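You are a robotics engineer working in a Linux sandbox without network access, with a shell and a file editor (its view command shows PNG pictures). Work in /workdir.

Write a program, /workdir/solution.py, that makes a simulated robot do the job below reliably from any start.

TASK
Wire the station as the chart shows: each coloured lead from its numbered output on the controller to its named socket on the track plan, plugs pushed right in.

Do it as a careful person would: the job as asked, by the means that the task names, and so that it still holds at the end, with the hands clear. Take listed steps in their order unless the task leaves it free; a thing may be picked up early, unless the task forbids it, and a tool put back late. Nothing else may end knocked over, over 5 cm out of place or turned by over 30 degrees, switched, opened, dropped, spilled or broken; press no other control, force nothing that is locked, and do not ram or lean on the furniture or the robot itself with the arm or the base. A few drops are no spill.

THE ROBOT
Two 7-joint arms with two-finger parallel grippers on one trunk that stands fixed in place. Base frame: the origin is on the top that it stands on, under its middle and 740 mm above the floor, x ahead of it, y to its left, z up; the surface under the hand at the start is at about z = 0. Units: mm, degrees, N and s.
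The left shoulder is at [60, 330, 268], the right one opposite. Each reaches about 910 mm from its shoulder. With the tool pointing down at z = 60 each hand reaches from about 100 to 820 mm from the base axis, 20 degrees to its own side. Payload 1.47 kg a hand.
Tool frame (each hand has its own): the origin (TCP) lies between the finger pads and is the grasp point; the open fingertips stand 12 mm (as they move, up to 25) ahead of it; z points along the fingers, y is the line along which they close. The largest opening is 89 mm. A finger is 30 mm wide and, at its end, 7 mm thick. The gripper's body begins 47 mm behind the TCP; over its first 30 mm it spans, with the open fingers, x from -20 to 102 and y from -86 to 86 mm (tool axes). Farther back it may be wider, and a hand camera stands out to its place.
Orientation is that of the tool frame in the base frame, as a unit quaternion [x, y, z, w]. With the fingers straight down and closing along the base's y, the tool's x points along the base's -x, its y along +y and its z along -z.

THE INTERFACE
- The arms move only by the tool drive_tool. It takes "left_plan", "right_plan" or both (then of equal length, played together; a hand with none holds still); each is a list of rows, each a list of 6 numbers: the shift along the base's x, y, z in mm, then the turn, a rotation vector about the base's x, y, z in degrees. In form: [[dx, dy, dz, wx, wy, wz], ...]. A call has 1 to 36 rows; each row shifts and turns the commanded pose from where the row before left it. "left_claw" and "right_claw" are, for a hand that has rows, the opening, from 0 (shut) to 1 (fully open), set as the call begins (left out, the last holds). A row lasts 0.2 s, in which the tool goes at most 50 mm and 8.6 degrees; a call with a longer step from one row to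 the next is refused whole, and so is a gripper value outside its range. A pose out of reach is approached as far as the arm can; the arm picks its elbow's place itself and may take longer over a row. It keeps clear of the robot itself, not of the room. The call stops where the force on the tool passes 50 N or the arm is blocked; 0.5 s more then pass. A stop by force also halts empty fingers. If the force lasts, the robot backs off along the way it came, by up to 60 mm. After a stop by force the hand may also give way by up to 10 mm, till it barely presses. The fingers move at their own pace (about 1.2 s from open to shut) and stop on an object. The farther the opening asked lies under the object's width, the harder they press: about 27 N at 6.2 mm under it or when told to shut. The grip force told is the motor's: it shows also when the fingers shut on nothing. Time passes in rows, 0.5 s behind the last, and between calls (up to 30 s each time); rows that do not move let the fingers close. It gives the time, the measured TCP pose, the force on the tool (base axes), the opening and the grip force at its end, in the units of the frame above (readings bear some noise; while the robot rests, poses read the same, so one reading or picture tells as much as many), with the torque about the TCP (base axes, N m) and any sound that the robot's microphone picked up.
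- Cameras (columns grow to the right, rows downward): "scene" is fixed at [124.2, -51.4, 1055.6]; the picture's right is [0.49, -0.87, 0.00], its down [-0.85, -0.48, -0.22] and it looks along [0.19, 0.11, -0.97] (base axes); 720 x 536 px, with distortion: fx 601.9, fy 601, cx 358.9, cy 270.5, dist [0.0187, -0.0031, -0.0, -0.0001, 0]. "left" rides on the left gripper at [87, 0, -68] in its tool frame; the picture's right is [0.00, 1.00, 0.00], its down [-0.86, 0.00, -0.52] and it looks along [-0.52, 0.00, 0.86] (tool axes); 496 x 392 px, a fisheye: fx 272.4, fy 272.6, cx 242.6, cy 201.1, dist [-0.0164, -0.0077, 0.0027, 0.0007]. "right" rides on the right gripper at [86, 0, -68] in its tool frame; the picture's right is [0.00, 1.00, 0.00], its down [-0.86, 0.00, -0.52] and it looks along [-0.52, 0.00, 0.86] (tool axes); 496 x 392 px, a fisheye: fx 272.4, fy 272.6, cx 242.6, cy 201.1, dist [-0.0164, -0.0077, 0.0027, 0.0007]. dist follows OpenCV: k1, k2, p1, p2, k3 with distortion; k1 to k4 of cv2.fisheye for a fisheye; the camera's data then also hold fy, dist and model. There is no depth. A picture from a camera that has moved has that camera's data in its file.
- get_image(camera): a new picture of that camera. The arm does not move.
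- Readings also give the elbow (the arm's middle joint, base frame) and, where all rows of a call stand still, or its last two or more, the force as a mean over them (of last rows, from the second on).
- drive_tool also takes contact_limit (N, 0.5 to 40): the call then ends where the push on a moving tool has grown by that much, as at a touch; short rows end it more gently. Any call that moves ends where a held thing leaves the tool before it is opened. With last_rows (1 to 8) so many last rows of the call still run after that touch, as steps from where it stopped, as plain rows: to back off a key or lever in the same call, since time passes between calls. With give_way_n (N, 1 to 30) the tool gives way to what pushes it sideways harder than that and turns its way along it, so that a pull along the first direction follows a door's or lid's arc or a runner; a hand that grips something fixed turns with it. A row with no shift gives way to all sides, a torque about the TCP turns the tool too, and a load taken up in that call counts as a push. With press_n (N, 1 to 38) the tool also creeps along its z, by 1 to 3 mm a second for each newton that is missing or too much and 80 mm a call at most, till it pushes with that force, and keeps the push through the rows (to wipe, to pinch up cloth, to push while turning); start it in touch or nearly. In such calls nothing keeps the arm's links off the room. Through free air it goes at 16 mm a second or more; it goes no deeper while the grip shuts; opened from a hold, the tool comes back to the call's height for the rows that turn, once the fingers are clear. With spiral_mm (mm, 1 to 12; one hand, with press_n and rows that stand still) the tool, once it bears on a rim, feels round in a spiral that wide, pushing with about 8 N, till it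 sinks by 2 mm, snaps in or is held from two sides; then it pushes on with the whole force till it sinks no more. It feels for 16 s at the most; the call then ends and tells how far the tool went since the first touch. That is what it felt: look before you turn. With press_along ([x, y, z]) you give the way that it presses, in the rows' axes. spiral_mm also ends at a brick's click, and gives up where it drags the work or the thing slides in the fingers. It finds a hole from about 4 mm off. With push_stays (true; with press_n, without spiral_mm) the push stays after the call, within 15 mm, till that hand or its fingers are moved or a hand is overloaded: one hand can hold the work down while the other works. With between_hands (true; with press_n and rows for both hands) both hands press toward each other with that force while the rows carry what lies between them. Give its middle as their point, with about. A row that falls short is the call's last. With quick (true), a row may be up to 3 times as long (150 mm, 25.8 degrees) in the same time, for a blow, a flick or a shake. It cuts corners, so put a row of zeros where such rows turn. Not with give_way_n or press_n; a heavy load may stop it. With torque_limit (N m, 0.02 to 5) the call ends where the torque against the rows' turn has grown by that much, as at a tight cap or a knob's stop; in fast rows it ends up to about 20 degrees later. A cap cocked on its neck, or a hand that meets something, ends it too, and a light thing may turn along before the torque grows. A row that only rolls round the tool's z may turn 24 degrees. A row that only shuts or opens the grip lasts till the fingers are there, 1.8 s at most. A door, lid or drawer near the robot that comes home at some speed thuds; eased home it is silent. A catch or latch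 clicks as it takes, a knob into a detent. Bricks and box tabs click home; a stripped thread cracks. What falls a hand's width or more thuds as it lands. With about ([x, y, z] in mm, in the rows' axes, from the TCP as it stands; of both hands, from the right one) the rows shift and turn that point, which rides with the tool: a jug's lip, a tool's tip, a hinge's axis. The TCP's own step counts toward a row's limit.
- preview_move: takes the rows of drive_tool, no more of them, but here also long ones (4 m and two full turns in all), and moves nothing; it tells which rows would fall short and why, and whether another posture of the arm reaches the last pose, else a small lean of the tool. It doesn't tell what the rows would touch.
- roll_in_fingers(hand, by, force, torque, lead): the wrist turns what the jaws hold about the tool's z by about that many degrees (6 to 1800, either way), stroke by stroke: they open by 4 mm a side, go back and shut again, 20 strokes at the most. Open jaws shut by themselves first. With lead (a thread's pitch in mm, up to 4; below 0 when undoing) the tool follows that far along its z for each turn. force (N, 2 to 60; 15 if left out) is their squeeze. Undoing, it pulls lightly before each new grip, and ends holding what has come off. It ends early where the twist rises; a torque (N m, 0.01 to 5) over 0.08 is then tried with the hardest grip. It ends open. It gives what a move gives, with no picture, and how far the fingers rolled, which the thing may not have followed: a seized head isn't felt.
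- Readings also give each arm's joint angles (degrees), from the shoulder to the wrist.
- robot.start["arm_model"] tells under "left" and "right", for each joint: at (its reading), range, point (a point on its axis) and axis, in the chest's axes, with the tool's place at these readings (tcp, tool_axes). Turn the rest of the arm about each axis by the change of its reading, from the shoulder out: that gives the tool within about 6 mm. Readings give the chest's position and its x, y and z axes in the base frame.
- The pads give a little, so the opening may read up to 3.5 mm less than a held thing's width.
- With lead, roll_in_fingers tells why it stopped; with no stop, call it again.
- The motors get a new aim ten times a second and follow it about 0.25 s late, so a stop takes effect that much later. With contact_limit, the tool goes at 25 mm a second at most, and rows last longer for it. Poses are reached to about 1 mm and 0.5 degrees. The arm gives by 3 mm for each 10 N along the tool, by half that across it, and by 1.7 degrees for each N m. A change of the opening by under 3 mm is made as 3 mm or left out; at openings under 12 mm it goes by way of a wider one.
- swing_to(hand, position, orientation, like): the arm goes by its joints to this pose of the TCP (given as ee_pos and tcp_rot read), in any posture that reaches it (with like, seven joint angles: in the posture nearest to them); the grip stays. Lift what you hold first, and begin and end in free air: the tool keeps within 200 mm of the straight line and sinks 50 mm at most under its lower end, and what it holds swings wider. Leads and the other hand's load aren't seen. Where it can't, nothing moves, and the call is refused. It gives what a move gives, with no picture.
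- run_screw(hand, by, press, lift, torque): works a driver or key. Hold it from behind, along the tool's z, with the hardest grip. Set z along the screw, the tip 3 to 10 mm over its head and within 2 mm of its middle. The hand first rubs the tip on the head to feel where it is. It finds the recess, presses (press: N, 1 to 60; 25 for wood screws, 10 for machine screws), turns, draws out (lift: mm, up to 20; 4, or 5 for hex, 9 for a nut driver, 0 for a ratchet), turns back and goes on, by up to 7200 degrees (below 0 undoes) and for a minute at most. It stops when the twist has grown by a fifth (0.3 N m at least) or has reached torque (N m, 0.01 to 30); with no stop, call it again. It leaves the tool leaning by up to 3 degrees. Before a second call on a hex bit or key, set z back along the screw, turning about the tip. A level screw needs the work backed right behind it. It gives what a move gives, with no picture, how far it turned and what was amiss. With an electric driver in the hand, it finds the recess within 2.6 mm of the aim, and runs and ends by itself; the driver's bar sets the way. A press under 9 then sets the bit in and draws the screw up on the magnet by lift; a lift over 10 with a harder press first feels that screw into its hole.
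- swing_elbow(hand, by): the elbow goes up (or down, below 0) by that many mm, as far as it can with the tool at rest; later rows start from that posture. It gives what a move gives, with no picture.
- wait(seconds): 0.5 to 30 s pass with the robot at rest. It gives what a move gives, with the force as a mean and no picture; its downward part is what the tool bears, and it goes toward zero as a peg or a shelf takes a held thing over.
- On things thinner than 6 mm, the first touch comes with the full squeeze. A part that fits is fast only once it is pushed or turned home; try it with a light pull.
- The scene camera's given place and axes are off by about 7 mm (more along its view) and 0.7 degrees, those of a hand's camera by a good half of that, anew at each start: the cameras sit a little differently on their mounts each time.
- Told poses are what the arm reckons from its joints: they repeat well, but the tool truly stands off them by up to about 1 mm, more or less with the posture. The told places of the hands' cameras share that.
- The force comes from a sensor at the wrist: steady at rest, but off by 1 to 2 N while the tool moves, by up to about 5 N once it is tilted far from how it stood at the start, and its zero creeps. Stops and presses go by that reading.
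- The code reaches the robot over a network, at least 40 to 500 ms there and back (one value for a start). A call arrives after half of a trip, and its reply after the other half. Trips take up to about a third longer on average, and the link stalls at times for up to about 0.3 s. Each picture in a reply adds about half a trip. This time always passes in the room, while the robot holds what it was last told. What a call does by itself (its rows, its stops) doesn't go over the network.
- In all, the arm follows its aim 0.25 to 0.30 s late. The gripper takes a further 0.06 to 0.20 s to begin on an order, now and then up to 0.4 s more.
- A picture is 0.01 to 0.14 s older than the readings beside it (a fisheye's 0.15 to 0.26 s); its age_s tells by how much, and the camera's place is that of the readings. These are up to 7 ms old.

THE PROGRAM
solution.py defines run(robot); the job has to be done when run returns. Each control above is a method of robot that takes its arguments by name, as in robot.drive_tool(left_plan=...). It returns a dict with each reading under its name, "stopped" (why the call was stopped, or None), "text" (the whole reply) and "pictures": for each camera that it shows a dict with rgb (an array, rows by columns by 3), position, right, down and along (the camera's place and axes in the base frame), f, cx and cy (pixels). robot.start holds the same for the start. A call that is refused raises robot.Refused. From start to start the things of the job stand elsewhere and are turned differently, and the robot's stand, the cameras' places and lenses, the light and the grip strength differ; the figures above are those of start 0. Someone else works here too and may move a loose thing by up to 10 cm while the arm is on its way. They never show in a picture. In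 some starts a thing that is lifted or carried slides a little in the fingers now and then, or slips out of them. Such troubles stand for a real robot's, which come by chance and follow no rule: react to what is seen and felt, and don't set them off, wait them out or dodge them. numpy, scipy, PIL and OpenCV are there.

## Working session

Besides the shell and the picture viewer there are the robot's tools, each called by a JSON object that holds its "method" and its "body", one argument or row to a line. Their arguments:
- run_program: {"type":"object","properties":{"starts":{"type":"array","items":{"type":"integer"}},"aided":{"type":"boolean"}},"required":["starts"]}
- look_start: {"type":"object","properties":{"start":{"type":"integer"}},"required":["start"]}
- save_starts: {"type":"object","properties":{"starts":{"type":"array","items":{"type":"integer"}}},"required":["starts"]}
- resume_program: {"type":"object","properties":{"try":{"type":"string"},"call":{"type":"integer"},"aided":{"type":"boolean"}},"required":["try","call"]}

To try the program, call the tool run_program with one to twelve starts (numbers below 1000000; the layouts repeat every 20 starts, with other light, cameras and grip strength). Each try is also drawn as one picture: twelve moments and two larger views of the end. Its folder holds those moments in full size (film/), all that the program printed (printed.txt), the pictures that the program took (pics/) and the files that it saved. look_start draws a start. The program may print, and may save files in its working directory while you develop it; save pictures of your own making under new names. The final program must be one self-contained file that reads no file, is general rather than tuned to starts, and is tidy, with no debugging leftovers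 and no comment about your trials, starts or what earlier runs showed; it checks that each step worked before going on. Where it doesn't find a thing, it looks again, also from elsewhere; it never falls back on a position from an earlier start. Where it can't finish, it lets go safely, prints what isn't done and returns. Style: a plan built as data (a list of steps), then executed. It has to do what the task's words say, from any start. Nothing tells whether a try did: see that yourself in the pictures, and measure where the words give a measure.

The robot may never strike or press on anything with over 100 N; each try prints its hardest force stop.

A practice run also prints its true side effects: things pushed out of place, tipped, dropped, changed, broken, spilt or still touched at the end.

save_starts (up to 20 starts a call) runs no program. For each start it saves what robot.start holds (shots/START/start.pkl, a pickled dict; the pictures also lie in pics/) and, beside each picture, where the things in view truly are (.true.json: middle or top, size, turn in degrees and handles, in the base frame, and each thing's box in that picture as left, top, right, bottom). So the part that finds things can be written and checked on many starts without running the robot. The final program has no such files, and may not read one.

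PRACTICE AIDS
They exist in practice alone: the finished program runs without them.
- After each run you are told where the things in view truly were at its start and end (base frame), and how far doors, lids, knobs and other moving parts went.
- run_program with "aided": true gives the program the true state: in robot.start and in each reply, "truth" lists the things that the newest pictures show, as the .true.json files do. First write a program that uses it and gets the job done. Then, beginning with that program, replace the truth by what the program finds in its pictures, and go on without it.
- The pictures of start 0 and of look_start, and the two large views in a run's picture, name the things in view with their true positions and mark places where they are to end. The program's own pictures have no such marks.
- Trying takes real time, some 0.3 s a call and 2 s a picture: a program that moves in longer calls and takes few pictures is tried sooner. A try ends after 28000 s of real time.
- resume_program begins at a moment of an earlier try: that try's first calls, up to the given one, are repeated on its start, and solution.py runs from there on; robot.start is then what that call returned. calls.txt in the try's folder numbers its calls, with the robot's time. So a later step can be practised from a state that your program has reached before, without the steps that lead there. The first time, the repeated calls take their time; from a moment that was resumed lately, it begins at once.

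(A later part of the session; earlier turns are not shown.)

```bash
cd /workdir/dev; ls; wc -l src/*; cat build.sh
```

```text
ba0.pkl
ba0.py
build.sh
cam.py
charts.pkl
dbg.py
e1.py
e2.py
e3.py
ed.py
g1.py
g2.py
g3.py
g4.py
g5.py
kin.py
lib0.py
load.py
mk5.py
mont.py
src
state.py
survey5.pkl
t1.py
t10.py
t11.py
t12.py
t13.py
t2.py
t3.py
t4.py
t4x.py
t5.py
t6.py
t7.py
t8.py
t9.py
tr.sh
tr2.sh
  264 src/10_base.py
  164 src/20_plugs.py
   64 src/22_chart.py
  136 src/25_room.py
  124 src/30_arm.py
   94 src/35_route.py
  245 src/50_job.py
 1091 total
#!/bin/bash
cd /workdir/dev; cat src/*.py $@ dbg.py > ../solution.py; python3 -m py_compile ../solution.py && wc -l ../solution.py
```

```bash
cd /workdir/dev; cat src/10_base.py src/20_plugs.py
```

```text
import copy
import itertools
from dataclasses import dataclass, replace

import cv2
import numpy as np
from scipy.optimize import least_squares, linear_sum_assignment
from scipy.spatial.transform import Rotation

SIDE = {"left": 1, "right": -1}
UP = np.array([0.0, 0.0, 1.0])

# The equipment, in mm. Station axes: origin at output 4, x toward the track plan, y to the left.
BOARD_TOP, PLAN_TOP, CONTROLLER_TOP = 12.0, 38.0, 48.0
OUTPUTS = {f"output {n}": (0, 42 * (4 - n), CONTROLLER_TOP) for n in range(1, 8)}
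PLAN_SOCKETS = {name: (x, y, PLAN_TOP) for name, (x, y) in {
    "LAMPS": (177, 105), "WEST": (113, 85), "LOOP": (153, 5), "MAIN": (113, 0),
    "YARD": (181, -85), "EAST": (113, -85), "SIGNAL": (139, -135)}.items()}
SOCKETS = {**OUTPUTS, **PLAN_SOCKETS}
BOARD = (-50, -425, 0), (215, 425, BOARD_TOP)
CONTROLLER = (-35, -152, 0), (30, 152, CONTROLLER_TOP)
TRACK_PLAN = (75, -153, 0), (206, 153, PLAN_TOP)
HALF_BODY, HALF_WIDTH, PIN, SLEEVE = 13.0, 6.0, 10.0, 10.0

# The hand, in tool axes.
CAMERA, FINGERTIP, HALF_FINGER = np.array([87.0, 0, -68]), 25.0, 15.0
OPEN_TIPS = np.array([[15, -51.9, 10.1], [15, 51.9, 10.1]])


class Trouble(Exception):
    """A step did not work."""


# ---------------------------------------------------------------- geometry

def turn(axis, degrees):
    """The rotation matrix, or an array of them, about the x, y or z axis."""
    cross = np.cross(np.eye(3), np.eye(3)["xyz".index(axis)])
    angle = np.radians(degrees)[..., None, None]
    return np.eye(3) + np.sin(angle) * cross + (1 - np.cos(angle)) * (cross @ cross)


def unit(vectors):
    return vectors / np.linalg.norm(vectors, axis=-1, keepdims=True)


def wrapped(degrees):
    return (degrees + 180) % 360 - 180


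def ramp(values, low, high):
    return np.clip((values - low) / (high - low), 0, 1)


@dataclass
class Pose:
    """A place with axes, or an array of them."""
    at: np.ndarray
    axes: np.ndarray

    def __getitem__(self, index):
        return Pose(self.at[index], self.axes[index])

    @property
    def yaw(self):
        return np.degrees(np.arctan2(-self.axes[0, 1], self.axes[1, 1]))

    @property
    def stance(self):
        return np.r_[self.at, self.yaw, np.degrees(np.arctan2(self.axes[2, 0], -self.axes[2, 2]))]

    def to_base(self, points):
        origin = self.at if self.at.ndim == 1 else self.at[..., None, :]
        return np.asarray(points, float) @ self.axes.swapaxes(-1, -2) + origin

    def to_local(self, points):
        return (np.asarray(points, float) - self.at) @ self.axes

    def within(self, frame):
        return Pose(frame.to_local(self.at), frame.axes.T @ self.axes)

    def step_to(self, other):
        """Shift and rotation vector (degrees) that lead to the other pose."""
        return np.r_[other.at - self.at, Rotation.from_matrix(other.axes @ self.axes.T).as_rotvec(degrees=True)]

    def stepped(self, step):
        return Pose(self.at + step[:3], Rotation.from_rotvec(step[3:], degrees=True).as_matrix() @ self.axes)


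BASE = Pose(np.zeros(3), np.eye(3))


def tool_pose(stance):
    """A stance is x, y, z, yaw, lean: fingers down, camera toward the robot, then leant (camera up) and yawed."""
    stance = np.asarray(stance, float)
    return Pose(stance[..., :3], turn("z", stance[..., 3]) @ turn("y", 180 + stance[..., 4]))


def stance_with(own_point, at, yaw, lean):
    """The stance that puts a point of the tool at a place."""
    return np.r_[at - tool_pose([0, 0, 0, yaw, lean]).to_base(own_point), yaw, lean]


def raised(stance, by):
    return stance + np.multiply.outer(by, [0, 0, 1, 0, 0])


class View:
    """A picture of a hand's fisheye camera. `mount` corrects its told place and axes, `grey` its colours."""

    def __init__(self, picture, tool, opening, mount, grey=np.ones(3)):
        self.picture, self.tool, self.opening, self.grey = picture, tool, opening, grey
        self.rgb = (picture["rgb"] / grey).astype(np.float32)
        told = np.array([picture["right"], picture["down"], picture["along"]], float).T
        self.camera = Pose(picture["position"] + told @ mount[:3],
                           told @ Rotation.from_rotvec(mount[3:], degrees=True).as_matrix())

    def remounted(self, mount):
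        return View(self.picture, self.tool, self.opening, mount, self.grey)

    def within(self, frame):
        """The same view, with its poses in the axes of a frame."""
        view = copy.copy(self)
        view.camera, view.tool = self.camera.within(frame), self.tool.within(frame)
        return view

    def project(self, points):
        p, k = self.picture, self.picture["dist"]
        q = self.camera.to_local(points)
        off_axis = np.hypot(q[..., 0], q[..., 1]) + 1e-9
        angle = np.arctan2(off_axis, q[..., 2])
        scale = angle * np.polyval([k[3], k[2], k[1], k[0], 1], angle ** 2) / off_axis
        return np.stack([p["f"] * q[..., 0] * scale + p["cx"], p["fy"] * q[..., 1] * scale + p["cy"]], -1)

    def sample(self, image, points, outside=0):
        """An image of this view, read where a grid of points shows."""
        pixels = self.project(points).astype(np.float32)
        return cv2.remap(image, pixels[..., 0], pixels[..., 1], cv2.INTER_LINEAR, borderValue=outside)

    def clear(self, things=()):
        """1 where the picture shows the room; 0 on the fingers, in the dark corners and on things (their corners)."""
        height, width = self.rgb.shape[:2]
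        mask = np.zeros((height, width), np.uint8)
        cv2.circle(mask, (width // 2, height // 2), int(0.55 * width), 1, -1)
        mask[-14:] = 0
        gap, tip = self.opening / 2, FINGERTIP - 13 * (self.opening / 89) ** 3
        parts = (((gap - 1, gap + 9, tip + 2), (gap - 1, gap + 15, -20)), ((gap - 1, gap + 22, -12), (gap + 4, gap + 55, -50)))
        fingers = [self.tool.to_base([(x, side * y, z) for inner, outer, z in part for y in (inner, outer) for x in (-16, 17)])
                   for side in (-1, 1) for part in parts]
        for corners in (*fingers, *things):
            cv2.fillConvexPoly(mask, cv2.convexHull(self.project(corners).astype(np.int32)), 0)
        return mask.astype(np.float32)


def box_corners(centre, half_width, half_height):
    return centre + np.array(list(itertools.product((-1, 1), repeat=3))) * [half_width, half_width, half_height]


def level_grid(centre, half_x, half_y, pitch):
    """A level grid of points round a centre, x along its rows and y along its columns."""
    xs, ys = (np.arange(-round(half / pitch), round(half / pitch) + 1) * pitch for half in (half_x, half_y))
    return np.stack(np.broadcast_arrays(xs[:, None], ys[None, :], 0.0), -1) + centre


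def surface_height(points):
    """The height of what is under points (station axes)."""
    return np.max([high[2] * ((points[..., :2] > low[:2]) & (points[..., :2] < high[:2])).all(-1)
                   for low, high in (BOARD, CONTROLLER, TRACK_PLAN)], 0)


# ---------------------------------------------------------------- finding the station

def socket_likeness(view, grid, pitch, on_plan):
    """How much each grid point looks like a socket: a dark disc on the plan, a rimmed hole on the controller."""
    reach = 11.5 if on_plan else 6.5
    radius = np.linalg.norm(level_grid(np.zeros(3), reach, reach, pitch), axis=-1)
    rim, outside = (0.2, 1.0) if on_plan else (1.0, 0.4)
    top = view.sample(view.rgb.mean(2), grid)
    scores = []
    for hole in (0.0, 0.9):  # the metal in a socket may catch the light
        pattern = np.select([radius < 2.7, radius < 4.0, radius < 8.3], [hole, rim, 0.1 if on_plan else outside], outside)
        pattern = cv2.GaussianBlur(pattern.astype(np.float32), (0, 0), 0.6 / pitch)
        scores.append(cv2.matchTemplate(top, pattern, cv2.TM_CCOEFF_NORMED))
    score = np.pad(np.maximum(*scores), radius.shape[0] // 2)
    return score * cv2.erode(view.sample(view.clear(), grid), np.ones(radius.shape, np.uint8))


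def peaks(score, least, apart):
    """Row and column of each local maximum, the best first."""
    found = np.argwhere((score >= cv2.dilate(score, np.ones((apart, apart), np.uint8))) & (score > least))
    return found[np.argsort(-score[tuple(found.T)])]


def find_station(view):
    """The station's rough pose from the pattern of the plan's sockets, or None."""
    grid = level_grid(np.r_[view.camera.at[:2], PLAN_TOP], 320, 380, 1.0)
    discs = grid[tuple(peaks(socket_likeness(view, grid, 1.0, True), 0.6, 15)[:30].T)]
    pattern = np.array(list(PLAN_SOCKETS.values()), float)
    best, best_count = None, 4.5
    for (a, b), (p, q) in itertools.product(itertools.combinations(pattern, 2), itertools.permutations(discs, 2)):
        span = np.linalg.norm(b - a)
        if span > 150 and abs(np.linalg.norm(q - p) - span) < 0.04 * span:
            axes = turn("z", np.degrees(np.arctan2((q - p)[1], (q - p)[0]) - np.arctan2((b - a)[1], (b - a)[0])))
            station = Pose((p + q - axes @ (a + b)) / 2, axes)
            misses = np.linalg.norm(station.to_base(pattern)[:, None] - discs, axis=2).min(1)
            count = np.clip(1 - (misses / 8) ** 2, 0, 1).sum()
            if count > best_count:
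                best, best_count = station, count
    return best


def spot_socket(view, place, on_plan, within):
    """The middle of the socket that shows near a place, or None."""
    grid = level_grid(place, within + 12, within + 12, 0.25)
    score = socket_likeness(view, grid, 0.25, on_plan)
    score[np.linalg.norm(grid - place, axis=-1) > within] = 0
    best = np.unravel_index(score.argmax(), score.shape)
    return grid[best] if score[best] > 0.65 else None


def spot_fingertips(views):
    """The pixels of the outer corners of the two open fingertips."""
    view, shade = views[0], np.median([view.rgb.mean(2) for view in views], 0)
    round_tip = level_grid(np.zeros(3), 17, 17, 0.2)[..., [2, 0, 1]]
    pattern = cv2.GaussianBlur(np.float32(np.sign(level_grid(np.zeros(3), 5, 5, 0.2)[..., :2].max(-1))), (0, 0), 2)
    pixels = []
    for tip in OPEN_TIPS:
        grid = view.tool.to_base(tip + round_tip * np.sign(tip))
        score = np.pad(cv2.matchTemplate(view.sample(shade, grid), pattern, cv2.TM_CCOEFF_NORMED), len(pattern) // 2)
        pixels.append(view.project(grid[np.unravel_index(score.argmax(), score.shape)]))
    return np.array(pixels)


def calibrate(views, station):
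    """Fit the camera's mount and the station's pose to the fingertips and the sockets in several views."""
    mount, tips = np.zeros(6), spot_fingertips(views)
    for within in (12, 3):
        sights = []
        for view in views:
            spotted = {name: spot_socket(view.remounted(mount), station.to_base(place), name in PLAN_SOCKETS, within)
                       for name, place in SOCKETS.items()}
            spotted = {name: view.remounted(mount).project(at) for name, at in spotted.items() if at is not None}
            if spotted:
                sights.append((view, [SOCKETS[name] for name in spotted], np.array(list(spotted.values()))))

        def moved(values):
            return station.stepped(np.r_[values[6:9], 0, 0, values[9]])

        def misses(values):
            sways = values[10:].reshape(-1, 6) * np.repeat([0.5, 0.1], 3)  # each told pose is a little off
            pixels = [view.remounted(values[:6] + sway).project(moved(values).to_base(places)) - seen
                      for (view, places, seen), sway in zip(sights, sways)]
            pixels.append(views[0].remounted(values[:6]).project(views[0].tool.to_base(OPEN_TIPS)) - tips)
            return np.r_[np.vstack(pixels).ravel(), values[:3] / 8, values[3:6] / 2, moved(values).at[2], values[10:] * 0.3]

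        if sum(len(places) for _, places, _ in sights) < 20:
            raise Trouble("too few sockets show")
        fit = least_squares(misses, np.r_[mount, np.zeros(4 + 6 * len(sights))], loss="soft_l1", f_scale=within / 6)
        mount, station = fit.x[:6], moved(fit.x)
    if np.percentile(np.abs(fit.fun), 80) > 0.8:
        raise Trouble("the sockets do not match the station's drawing")
    return mount, station


# ---------------------------------------------------------------- finding plugs

# Hue in degrees, and the saturations from which a pixel begins to count and fully counts.
TINTS = {"red": (3, 0.25, 0.50), "orange": (22, 0.56, 0.72), "yellow": (47, 0.40, 0.65), "green": (123, 0.15, 0.36),
         "blue": (221, 0.27, 0.46), "purple": (269, 0.16, 0.36)}
COLOURS = (*TINTS, "white")


@dataclass(eq=False)
class Plug:
    """The middle of a plug's body, its yaw (0 with the pin toward the robot) and how steeply the pin points down."""
    centre: np.ndarray
    yaw: float
    pitch: float = 0.0
    score: float = 0.0

    @property
    def frame(self):
        """x runs along the pin, y is level."""
        return tool_pose([*self.centre, self.yaw, -self.pitch])

    def along(self, distance):
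        return self.centre + np.multiply.outer(distance, self.frame.axes[:, 0])

    def changed(self, by):
        """The plug after a change of x, y, z, yaw and pitch."""
        return Plug(self.centre + by[:3], self.yaw + by[3], self.pitch + by[4], self.score)

    def to_base(self, frame):
        return Plug(frame.to_base(self.centre), self.yaw + frame.yaw, self.pitch, self.score)


def board_grey(view, station):
    """The colour of the grey board in a view."""
    spots = station.to_base(level_grid(np.array([85, 0, BOARD_TOP]), 120, 400, 5))
    bare = (np.abs(station.to_local(spots)[..., 1]) > 185) & (view.sample(view.clear(), spots) > 0.99)
    return np.median(view.sample(view.rgb, spots)[bare], 0) * view.grey if bare.sum() > 200 else view.grey


def colour_likeness(rgb, colour):
    """0 to 1 for each pixel of a picture whose grey board reads 1."""
    rgb = cv2.GaussianBlur(rgb, (0, 0), 0.7)
    hue, saturation, value = cv2.split(cv2.cvtColor(rgb, cv2.COLOR_RGB2HSV))
    if colour == "white":  # a little warmer than glare and metal, and paler than the track plan
        ground = np.clip(cv2.morphologyEx(value, cv2.MORPH_OPEN, np.ones((45, 45), np.uint8)), 0.35, 0.7)
        warmth = rgb @ np.float32([1, 1, -2]) / (value + 0.01)
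        return ramp(warmth, 0.02, 0.10) * ramp(saturation, 0.19, 0.155) * ramp(value / ground, 1.15, 1.5)
    wanted, low, high = TINTS[colour]
    spread = 9 if wanted < 60 else 20
    off = np.abs(wrapped(hue - wanted))
    return ramp(saturation, low, high) * ramp(off, 1.6 * spread, 0.8 * spread) * ramp(value, 0.12, 0.25)


def visible(view, points):
    """Whether points (station axes) show in a view, hidden neither by the fingers nor by the two boxes."""
    sight = points[:, None] + unit(view.camera.at - points)[:, None] * np.arange(5, 80, 6)[:, None]
    return (view.sample(view.clear(), points[None])[0] > 0.9) & (sight[..., 2] > surface_height(sight)).all(1)


def thick_spots(view, likeness, near, reach):
    """Points on the lines of sight to whatever has a colour and is thicker than a cord."""
    grid = level_grid(np.r_[near[:2], 25], reach, reach, 1.5)
    thick = cv2.morphologyEx(view.sample(likeness, grid), cv2.MORPH_OPEN, cv2.getStructuringElement(cv2.MORPH_ELLIPSE, (5, 5)))
    spots = cv2.GaussianBlur(thick, (0, 0), 4) - cv2.GaussianBlur(thick, (0, 0), 10)
    return grid[tuple(peaks(spots, 0.1, 11)[:12].T)]


# Places along and beside a plug, with weights that add up to 1 where just the plug and its sleeve have the colour.
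PROBES = np.array([(ahead, aside, weight / (len(aheads) * len(asides))) for aheads, asides, weight in (
    ((-10, -5, 0, 5, 10), (-4, 0, 4), 0.75), ((-17, -21, -25), (0,), 0.25), ((-12, -4, 4, 12), (-11, 11), -0.5),
    ((-22, 22), (-7, 7), -0.35), ((21, 25), (-2, 2), -0.25)) for ahead in aheads for aside in asides])


def guess_plug(views, likenesses, view, spot):
    """The plug that best explains a spot of one view in all of them. One that lies flat is preferred."""
    heights = np.arange(6.0, 111, 2)
    centres = view.camera.at + np.outer((heights - view.camera.at[2]) / (spot - view.camera.at)[2], spot - view.camera.at)
    lifts = heights - surface_height(centres) - HALF_WIDTH
    possible = (lifts > -1) & visible(view, centres)
    if not possible.any():
        return Plug(spot, 0.0)
    centres, lifts = centres[possible], lifts[possible]
    pitches, yaws = (grid.ravel() for grid in np.meshgrid([-25, 0, 25, 50, 75], np.arange(0, 360, 15)))
    axes = tool_pose(np.c_[np.zeros((len(yaws), 3)), yaws, -pitches]).axes[..., 0]
    total, count = 0, 0
    for other, likeness in zip(views, likenesses):
        aside = unit(np.cross(axes, (centres - other.camera.at)[:, None]))
        points = centres[:, None, None] + PROBES[:, :1] * axes[:, None] + PROBES[:, 1:2] * aside[:, :, None]
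        scores = other.sample(likeness, points.reshape(-1, len(PROBES), 3)) @ PROBES[:, 2]
        shows = visible(other, centres)[:, None]
        total, count = total + shows * scores.reshape(len(centres), -1), count + shows
    scores = total / count - 0.05 * (lifts[:, None] > 1) - 0.05 * (pitches != 0) - 0.1 * (count < len(views))
    height, direction = np.unravel_index(scores.argmax(), scores.shape)
    return Plug(centres[height], yaws[direction], pitches[direction], scores.max())


def plug_outline(view, plug, pixels):
    """How far each pixel lies inside the coloured part of a plug, in pixels."""
    depth = np.full(len(pixels), -np.inf)
    for rings in (((HALF_BODY - 0.3, 5.7), (0.3 - HALF_BODY, 5.7)), ((-HALF_BODY, 3.4), (-HALF_BODY - SLEEVE - 6, 1.4))):
        corners = [(ahead, y, z) for ahead, half in rings for y in (-half, half) for z in (-half, half)]
        corners = view.project(plug.frame.to_base(corners))
        hull = corners[cv2.convexHull(corners.astype(np.float32), returnPoints=False)[:, 0]]
        edges = np.roll(hull, -1, 0) - hull
        inward = np.c_[-edges[:, 1], edges[:, 0]] / np.linalg.norm(edges, axis=1)[:, None]
        depth = np.maximum(depth, (pixels @ inward.T - (hull * inward).sum(1)).min(1))
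    return depth


def fit_plug(views, colour, guess, freedom):
    """Fit a plug's outline to views. `freedom` lists the changes by which it may well differ from the guess."""
    def moved(amounts):
        return guess.changed(amounts @ freedom)

    amounts = np.zeros(len(freedom))
    likenesses = [colour_likeness(view.rgb, colour) for view in views]
    for margin, blur in ((9, 2.0), (3.5, 0.0)):
        plug, patches = moved(amounts), []
        for view, likeness in zip(views, likenesses):
            scale = view.picture["f"] / np.linalg.norm(plug.centre - view.camera.at)
            mask = np.zeros(likeness.shape, np.uint8)
            ends = view.project(plug.along([HALF_BODY - 4, -HALF_BODY]))
            cv2.line(mask, *ends.round().astype(int).tolist(), 1, int(2 * scale * (HALF_WIDTH + 1 + margin)))
            rows, columns = np.nonzero(mask * view.clear())
            soft = cv2.GaussianBlur(likeness, (0, 0), blur * scale + 0.3)
            patches.append((view, np.c_[columns, rows], soft[rows, columns], 0.5 + 0.6 * blur * scale, scale))

        def outlines(plug):
            return [0.5 + 0.5 * np.tanh(plug_outline(view, plug, pixels) / (2 * width))
                    for view, pixels, _, width, _ in patches]

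        def misses(values):
            parts = [(drawn - seen) / scale for drawn, (*_, seen, _, scale) in zip(outlines(moved(values)), patches)]
            return np.concatenate(parts + [values])

        amounts = least_squares(lambda values: misses(values - 1), amounts + 1, diff_step=0.01, max_nfev=25).x - 1
    plug = moved(amounts)
    plug.score = min(np.minimum(drawn, seen).sum() / (np.maximum(drawn, seen).sum() + 20)
                     for drawn, (*_, seen, _, _) in zip(outlines(plug), patches))
    return plug


SLIDING, TUMBLING = np.diag([15.0, 15, 8, 30, 20])[[0, 1, 3]], np.diag([15.0, 15, 8, 30, 20])


def find_plugs(views, colour, near, reach, count, known):
    """The likeliest loose plugs of a colour round a point. `known` lists the corners of things to be overlooked."""
    likenesses = [colour_likeness(view.rgb, colour) * view.clear(known) for view in views]
    guesses = [guess_plug(views, likenesses, view, spot)
               for view, likeness in zip(views, likenesses) for spot in thick_spots(view, likeness, near, reach)]
    found, taken = [], []
    for guess in sorted(guesses, key=lambda guess: -guess.score):
        if len(found) == count or guess.score < 0.45:
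            break
        showing = [view for view in views if visible(view, guess.centre[None])[0]]
        if all(np.linalg.norm(guess.centre - place) > 14 for place in taken):
            plug = fit_plug(showing, colour, guess, TUMBLING if len(showing) > 1 else SLIDING)
            note("  plug?", colour, len(showing), plug.centre.round(1), "yaw %.1f pitch %.1f  %.2f %.2f" % (plug.yaw, plug.pitch, guess.score, plug.score))
            taken.append(guess.centre)
            if plug.score > 0.55:
                found.append(replace(plug, score=(plug.score + guess.score) / 2))
    return found
```

```bash
cd /workdir/dev; cat src/22_chart.py src/25_room.py src/30_arm.py
```

```text
# ---------------------------------------------------------------- reading the chart

def chart_frame(station):
    """About where the chart leans behind the station: z runs up its face."""
    return Pose(station.to_base([250, 0, 90]), station.axes @ turn("y", 30))


def bar_ends(likeness):
    """The left and right end of the long coloured bar in a picture of the chart, or None."""
    _, labels, stats, _ = cv2.connectedComponentsWithStats(np.uint8(likeness > 0.5))
    for label, (left, _, width, height, area) in enumerate(stats):
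        if 140 < width < 240 and height < 35 and area > 4 * width:
            rows, columns = np.nonzero(labels == label)
            line = np.polyfit(columns, rows, 1)
            return [(column, np.polyval(line, column)) for column in (left, left + width - 1)]
    return None


def word_shape(ink):
    """A word cut to its outline and brought to one size, with zero mean and length 1, and its proportions."""
    left, top, width, height = cv2.boundingRect(np.uint8(ink > 0.5))
    if min(width, height) < 5:
        raise Trouble("a word of the chart does not show")
    shape = cv2.resize(ink[top:top + height, left:left + width], (60, 20), interpolation=cv2.INTER_AREA)
    shape = cv2.GaussianBlur(shape, (0, 0), 1.5) - cv2.GaussianBlur(shape, (0, 0), 5)
    return unit((shape - shape.mean()).ravel()), width / height


def word_likenesses(patch):
    """How much the word in a patch looks like the name of each socket on the plan."""
    shape, proportions = word_shape(np.float32(ramp(patch, np.percentile(patch, 80), patch.min())))
    likenesses = []
    for name in PLAN_SOCKETS:
        drawn = cv2.putText(np.zeros((80, 300), np.uint8), name, (10, 60), cv2.FONT_HERSHEY_SIMPLEX, 2, 1, 8)
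        likenesses.append(shape @ word_shape(np.float32(drawn))[0] - abs(np.log(proportions / (0.47 * len(name)))))
    return likenesses


def read_chart(view, station):
    """For each colour, its output and its socket on the plan."""
    grid = level_grid(np.array([-150, 0, 0]), 190, 300, 1.0)[..., [2, 1, 0]] * -1
    flat = view.sample(view.rgb, chart_frame(station).to_base(grid))
    bars = {colour: bar_ends(colour_likeness(flat, colour)) for colour in TINTS}
    if None in bars.values():
        raise Trouble("not all bars of the chart show")
    ends = np.array(list(bars.values()))
    heights = ends[..., 1].mean(1)
    rows = np.round((heights - heights.min()) / np.median(np.diff(np.sort(heights)))).astype(int)
    readings = []
    for numbers in (rows + first for first in (1, 2) if rows.max() + first <= len(OUTPUTS)):
        straight = np.array([[(0, 60 * number), (380, 60 * number)] for number in numbers], float)
        chart = cv2.warpPerspective(flat.mean(2), cv2.findHomography(ends.reshape(-1, 2), straight.reshape(-1, 2))[0], (560, 460))
        likenesses = np.array([word_likenesses(chart[60 * row + 22:60 * row + 72, 395:545]) for row in range(len(OUTPUTS))])
        lines, names = linear_sum_assignment(-likenesses)
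        colours = dict(zip(numbers, bars))
        readings.append((likenesses[lines, names].min(), {
            colours.get(line + 1, "white"): (f"output {line + 1}", list(PLAN_SOCKETS)[name]) for line, name in zip(lines, names)}))
        note("chart", likenesses[lines, names].round(2), (likenesses[lines, names] - np.sort(likenesses, 1)[:, -2]).round(2))
    sureness, wiring = max(readings, key=lambda reading: reading[0], default=(0, {}))
    if sureness < 0.1 or len(wiring) < len(COLOURS):
        raise Trouble("the chart cannot be read")
    return wiring


# ---------------------------------------------------------------- kinematics and clearance

class Chain:
    """An arm's kinematics, for arrays of postures."""

    def __init__(self, start, hand):
        model = start["arm_model"][hand]
        chest = Pose(np.array(start["chest position"]), np.array(start["chest axes"]).T)
        self.zero = np.array(model["at"])
        self.low, self.high = np.array(model["range"]).T
        self.points = chest.to_base(model["point"])
        self.spins = np.array([unit(chest.axes @ axis) for axis in model["axis"]])
        self.crosses = np.array([np.cross(np.eye(3), axis) for axis in self.spins])
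        self.tool = Pose(chest.to_base(model["tcp"]), chest.axes @ np.array(model["tool_axes"]).T)

    def forward(self, joints):
        """The tool's pose, and a point and the direction of each joint's axis."""
        angles = np.radians(joints - self.zero)[..., None, None]
        turns = np.eye(3) + np.sin(angles) * self.crosses + (1 - np.cos(angles)) * (self.crosses @ self.crosses)
        axes, shift, points, spins = np.zeros(joints.shape[:-1] + (3, 3)) + np.eye(3), 0, [], []
        for index, (point, spin) in enumerate(zip(self.points, self.spins)):
            points.append(axes @ point + shift)
            spins.append(axes @ spin)
            axes = axes @ turns[..., index, :, :]
            shift = points[-1] - axes @ point
        return Pose(axes @ self.tool.at + shift, axes @ self.tool.axes), np.stack(points, -2), np.stack(spins, -2)

    def solve(self, joints, goal, rounds):
        """The joints that reach a pose by the least motion, as the arm itself picks them, and whether they do."""
        for _ in range(rounds):
            tool, points, spins = self.forward(joints)
            twist = np.cross(tool.axes, goal.axes, axis=-2).sum(-1) / 2
            error = np.concatenate([(goal.at - tool.at) / 300, twist], -1)
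            rates = np.concatenate([np.cross(spins, tool.at[..., None, :] - points) / 300, spins], -1)
            change = rates @ np.linalg.solve(rates.swapaxes(-1, -2) @ rates + 1e-3 * np.eye(6), error[..., None])
            joints = np.clip(joints + np.clip(np.degrees(change[..., 0]), -25, 25), self.low, self.high)
        return joints, (np.linalg.norm(error, axis=-1) < 0.02) & ((tool.axes * goal.axes).sum((-1, -2)) > 2)

    def follow(self, joints, stances):
        """The postures along a path of stances (its steps on the first axis), and whether all are reached."""
        postures, reached = [], True
        for stance in stances:
            joints, fine = self.solve(joints, tool_pose(stance), 3)
            postures.append(joints)
            reached = reached & fine
        return np.array(postures), reached

    def strain(self, joints):
        """0 in an easy posture, 1 at a joint's limit or where the arm can hardly move some way."""
        tool, points, spins = self.forward(joints)
        rates = np.concatenate([np.cross(spins, tool.at[..., None, :] - points) / 300, spins], -1)
        agility = np.sqrt(np.abs(np.linalg.det(rates.swapaxes(-1, -2) @ rates)))
        slack = np.minimum(joints - self.low, self.high - joints).min(-1)
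        return np.maximum(ramp(slack, 22, 3), ramp(agility, 0.6, 0.1))

    def links(self, joints):
        """The tool's pose, and the middles of the balls (of LINK_RADII) that cover the arm's links."""
        tool, points, spins = self.forward(joints)
        shoulder, upper, elbow, wrist, flange = (points[..., index, :] for index in (1, 2, 3, 4, 6))
        bend = wrist + ((elbow - wrist) * spins[..., 4, :]).sum(-1, keepdims=True) * spins[..., 4, :]
        balls = [shoulder + (upper - shoulder) * share for share in (0.3, 0.65)] + [elbow]
        balls += [bend + (wrist - bend) * share for share in (0.1, 0.33, 0.56, 0.78, 1)]
        balls += [flange - tool.axes[..., 2] * back for back in (97, 50, 5)]
        return tool, np.stack(balls, -2)


LINK_RADII = np.array([60, 60, 75, 55, 50, 50, 55, 60, 46, 44, 42])


def hand_balls(opening):
    """Rows of x, y, z (tool axes), radius and wanted room, for balls that cover the hand."""
    gap, balls = opening / 2, []
    for side in (-1, 1):
        balls += [(x, side * (gap + 3.5), FINGERTIP - 3.5, 3, 2) for x in (-11.5, 0, 11.5)]
        balls += [(x, side * (gap + 7), z, 6.5, 3) for x in (-8.5, 8.5) for z in (5, -12)]
        balls += [(0, side * (gap + y), z, 13, 6) for y, z in ((18, -32), (38, -52), (38, -70))]
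        balls += [(0, side * y, z, radius, 8) for y, z, radius in ((12, -67, 22), (27, -90, 28), (16, -122, 37))]
        balls += [(x, side * 9, z, 9, 10) for x, z in ((95, -68), (107, -83), (79, -74))]
    return np.array(balls + [(88, 0, -92, 14, 10), (62, 0, -106, 12, 10)], float)


def block(frame, low, high, rounding=0.0):
    """An obstacle as one row: middle, axes, half sizes and rounding."""
    low, high = np.array(low, float), np.array(high, float)
    return np.r_[frame.to_base((low + high) / 2), frame.axes.ravel(), (high - low) / 2, rounding]


def furniture(station):
    """What stands fast round the arms."""
    chart = Pose(station.to_base([250, 0, 90]), station.axes @ turn("y", 30))
    boom = Pose(np.array([0.0, 0, 110]), turn("y", -15))
    return [block(station, low, high) for low, high in (
        ((-900, -900, -99), (900, 900, 0)), BOARD, CONTROLLER, TRACK_PLAN,
        ((248, -295, 0), (420, 295, 90)), ((420, -900, 0), (500, 900, 900)), ((-900, -900, 0), (900, -780, 900)),
        ((-200, -780, 0), (300, -470, 120)), ((-200, 445, 0), (300, 900, 35)))] + [
        block(chart, (0, -255, 0), (30, 255, 300)), block(boom, (-35, -35, 0), (35, 35, 650)),
        block(BASE, (-50, -50, 0), (50, 50, 70)), block(BASE, (0, -35, 0), (88, 35, 125))]


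def plug_block(plug, cord=0.0):
    return block(plug.frame, (-HALF_BODY - cord, -HALF_WIDTH, -HALF_WIDTH), (HALF_BODY, HALF_WIDTH, HALF_WIDTH))


def distances(points, blocks):
    """How far each point lies from the nearest block."""
    points, nearest = points.astype(np.float32), np.inf
    for row in np.array(blocks, np.float32):
        outside = np.maximum(np.abs((points - row[:3]) @ row[3:12].reshape(3, 3)) - row[12:15], 0)
        nearest = np.minimum(nearest, np.sqrt(np.einsum("...i,...i", outside, outside)) - row[15])
    return nearest


def hand_crowding(tool, opening, blocks):
    """0 where the hand has room to spare, 1 or more where it touches a block."""
    balls = hand_balls(opening)
    room = distances(tool.to_base(balls[:, :3]), blocks) - balls[:, 3]
    return np.maximum(1 - room / balls[:, 4], 0).max(-1)


def arm_crowding(chain, joints, blocks):
    """The same for the links, also among themselves."""
    tool, links = chain.links(joints)
    room = (distances(links, blocks) - LINK_RADII).min(-1)
    ends = np.concatenate([links[..., 6:, :], tool.to_base([(0, 0, -85), (0, 0, -15), (90, 0, -78)])], -2)
    column = chain.points[0] - np.outer([0, 80, 160, 230], UP)
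    trunk = np.concatenate([links[..., :2, :], np.broadcast_to(column, joints.shape[:-1] + (4, 3))], -2)
    apart = np.linalg.norm(ends[..., None, :] - trunk[..., None, :, :], axis=-1).min(-1)
    own_room = (apart - 65 - np.r_[LINK_RADII[6:], 55, 35, 28]).min(-1)
    return np.maximum(1 - np.minimum(room, own_room) / 30, 0)


def penalty(*levels):
    """A cost that grows with each level and bars any that reaches 1."""
    return sum(np.where(level < 1, level ** 2, np.inf) for level in levels)


# ---------------------------------------------------------------- the arms

PARKED = np.array([-20.0, -35, 0, 130, 0, 90, -140])
SEEDS = np.random.default_rng(0).uniform([-50, -60, -70, 70, -120, 20, -170], [110, 30, 70, 160, 120, 130, 170], (90, 7))


def rows_between(start, goal, speed):
    """Equal rows from one pose to another; speed 1 is nearly the most that a row allows."""
    step = start.step_to(goal)
    count = int(np.ceil(max(np.linalg.norm(step[:3]) / 46, np.linalg.norm(step[3:]) / 8.2, 1e-6) / speed))
    return [step / count] * count


class Arm:
    """One arm with its hand and camera. `aim` is the commanded pose, `pose` the measured one."""

    def __init__(self, robot, hand):
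        self.robot, self.hand, self.side = robot, hand, SIDE[hand]
        self.chain = Chain(robot.start, hand)
        self.mount, self.grey = np.zeros(6), np.full(3, 100.0)
        self.station = Pose(np.array([180.0, 30, 0]), np.eye(3))  # the nearest it can stand, until it has been seen
        self.read(robot.start)
        self.aim = self.pose

    def read(self, reply):
        self.pose = Pose(np.array(reply[f"{self.hand}_ee_pos"], float),
                         Rotation.from_quat(reply[f"{self.hand}_tcp_rot"]).as_matrix())
        self.joints = np.array(reply[f"{self.hand}_joint angles"], float)
        self.force = np.array(reply[f"{self.hand}_contact_force"], float)
        self.opening = reply[f"{self.hand}_opening"]
        self.stopped = reply["stopped"]
        self.snapped = "snap" in reply["text"].partition("heard:")[2].split("\n")[0]

    def drive(self, rows, opening=None, **options):
        """Play rows; returns why they were stopped, or None."""
        if opening is not None:
            options[f"{self.hand}_claw"] = min(opening / 89, 1.0)
        for first in range(0, len(rows), 36):
            part = rows[first:first + 36]
            self.read(self.robot.drive_tool(**{f"{self.hand}_plan": np.array(part).tolist()}, **options))
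            for row in part:
                self.aim = self.aim.stepped(row)
            if self.stopped or "press_n" in options or np.linalg.norm(self.aim.at - self.pose.at) > 12:
                self.aim = self.pose
            if self.stopped:
                break
        return self.stopped

    def move(self, *stances, speed=1.0, **options):
        goals = [tool_pose(stance) for stance in stances]
        legs = zip([self.aim] + goals, goals)
        return self.drive([row for start, goal in legs for row in rows_between(start, goal, speed)], **options)

    def settle(self, stance):
        """Take up what the tool still lacks of a stance."""
        lack = stance[:3] - self.pose.at
        if np.linalg.norm(lack) > 0.6:
            self.drive([np.r_[np.clip(lack, -3, 3), 0, 0, 0], np.zeros(6)])

    def grip(self, opening):
        self.drive([np.zeros(6)], opening)

    def swing(self, joints):
        goal = self.chain.forward(joints)[0]
        self.read(self.robot.swing_to(hand=self.hand, position=goal.at.tolist(), like=joints.tolist(),
                                      orientation=Rotation.from_matrix(goal.axes).as_quat().tolist()))
        self.aim = self.pose if self.stopped else goal

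    def look(self):
        picture = self.robot.get_image(camera=self.hand)["pictures"][self.hand]
        return View(picture, self.pose, self.opening, self.mount, self.grey)

    def blocks(self, joints):
        """This arm in a posture, as obstacles for the other one."""
        tool, links = self.chain.links(joints)
        balls = [*zip(links, LINK_RADII), (tool.to_base([20, 0, -60]), 100)]
        foot = self.chain.points[0] * [1, 1, 0]
        return [block(BASE, at, at, radius + 25) for at, radius in balls] + [block(BASE, foot, self.chain.points[0], 70)]

    def posture_cost(self, joints, blocks):
        return penalty(arm_crowding(self.chain, joints, blocks), self.chain.strain(joints))

    def postures(self, stance, blocks, count):
        """Different postures that reach a stance, the roomiest first, and their costs."""
        joints, reached = self.chain.solve(np.vstack([self.joints, SEEDS]), tool_pose(stance), 25)
        joints = joints[reached]
        costs = self.posture_cost(joints, blocks) + (np.abs(joints - self.joints) / 500).sum(-1) ** 2 / 3
        chosen = []
        for index in np.argsort(costs):
            if np.isfinite(costs[index]) and all(np.abs(joints[index] - joints[other]).max() > 18 for other in chosen):
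                chosen.append(index)
        return joints[chosen[:count]], costs[chosen[:count]]

    def way_to(self, goal, blocks):
        """Postures between which the joints can move evenly to a goal without touching anything, or None."""
        def crowding(joints):
            hand = hand_crowding(self.chain.forward(joints)[0], self.opening, blocks)
            return np.maximum(hand, arm_crowding(self.chain, joints, blocks))

        allowed = max(0.7, crowding(np.array([self.joints, goal])).max() + 0.05)
        middle = (self.joints + goal) / 2
        for count, spread in ((1, 0), (60, 15), (200, 35), (400, 60)):
            vias = middle + np.random.default_rng(spread).normal(0, spread, (count, 7))
            vias = np.clip(vias, self.chain.low + 8, self.chain.high - 8)
            path = np.concatenate([np.linspace(self.joints, vias, 12), np.linspace(vias, goal, 12)])
            length = np.linalg.norm(np.diff(self.chain.links(path)[1], axis=0), axis=-1).sum(0).max(-1)
            costs = np.where(crowding(path).max(0) <= allowed, length, np.inf)
            if np.isfinite(costs.min()):
                return [vias[costs.argmin()], goal] if spread else [goal]
        return None

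    def travel(self, goal, blocks):
        """Bring the empty hand to a posture."""
        way = self.way_to(goal, blocks)
        if way is None:
            raise Trouble(f"the {self.hand} arm finds no free way")
        for via in way:
            pieces = int(np.ceil((np.abs(via - self.joints) / [50, 50, 50, 50, 70, 70, 120]).max()))
            for joints in np.linspace(self.joints, via, pieces + 1)[1:]:
                self.swing(joints)
                if self.stopped:
                    raise Trouble(f"the {self.hand} arm was stopped on its way")
```

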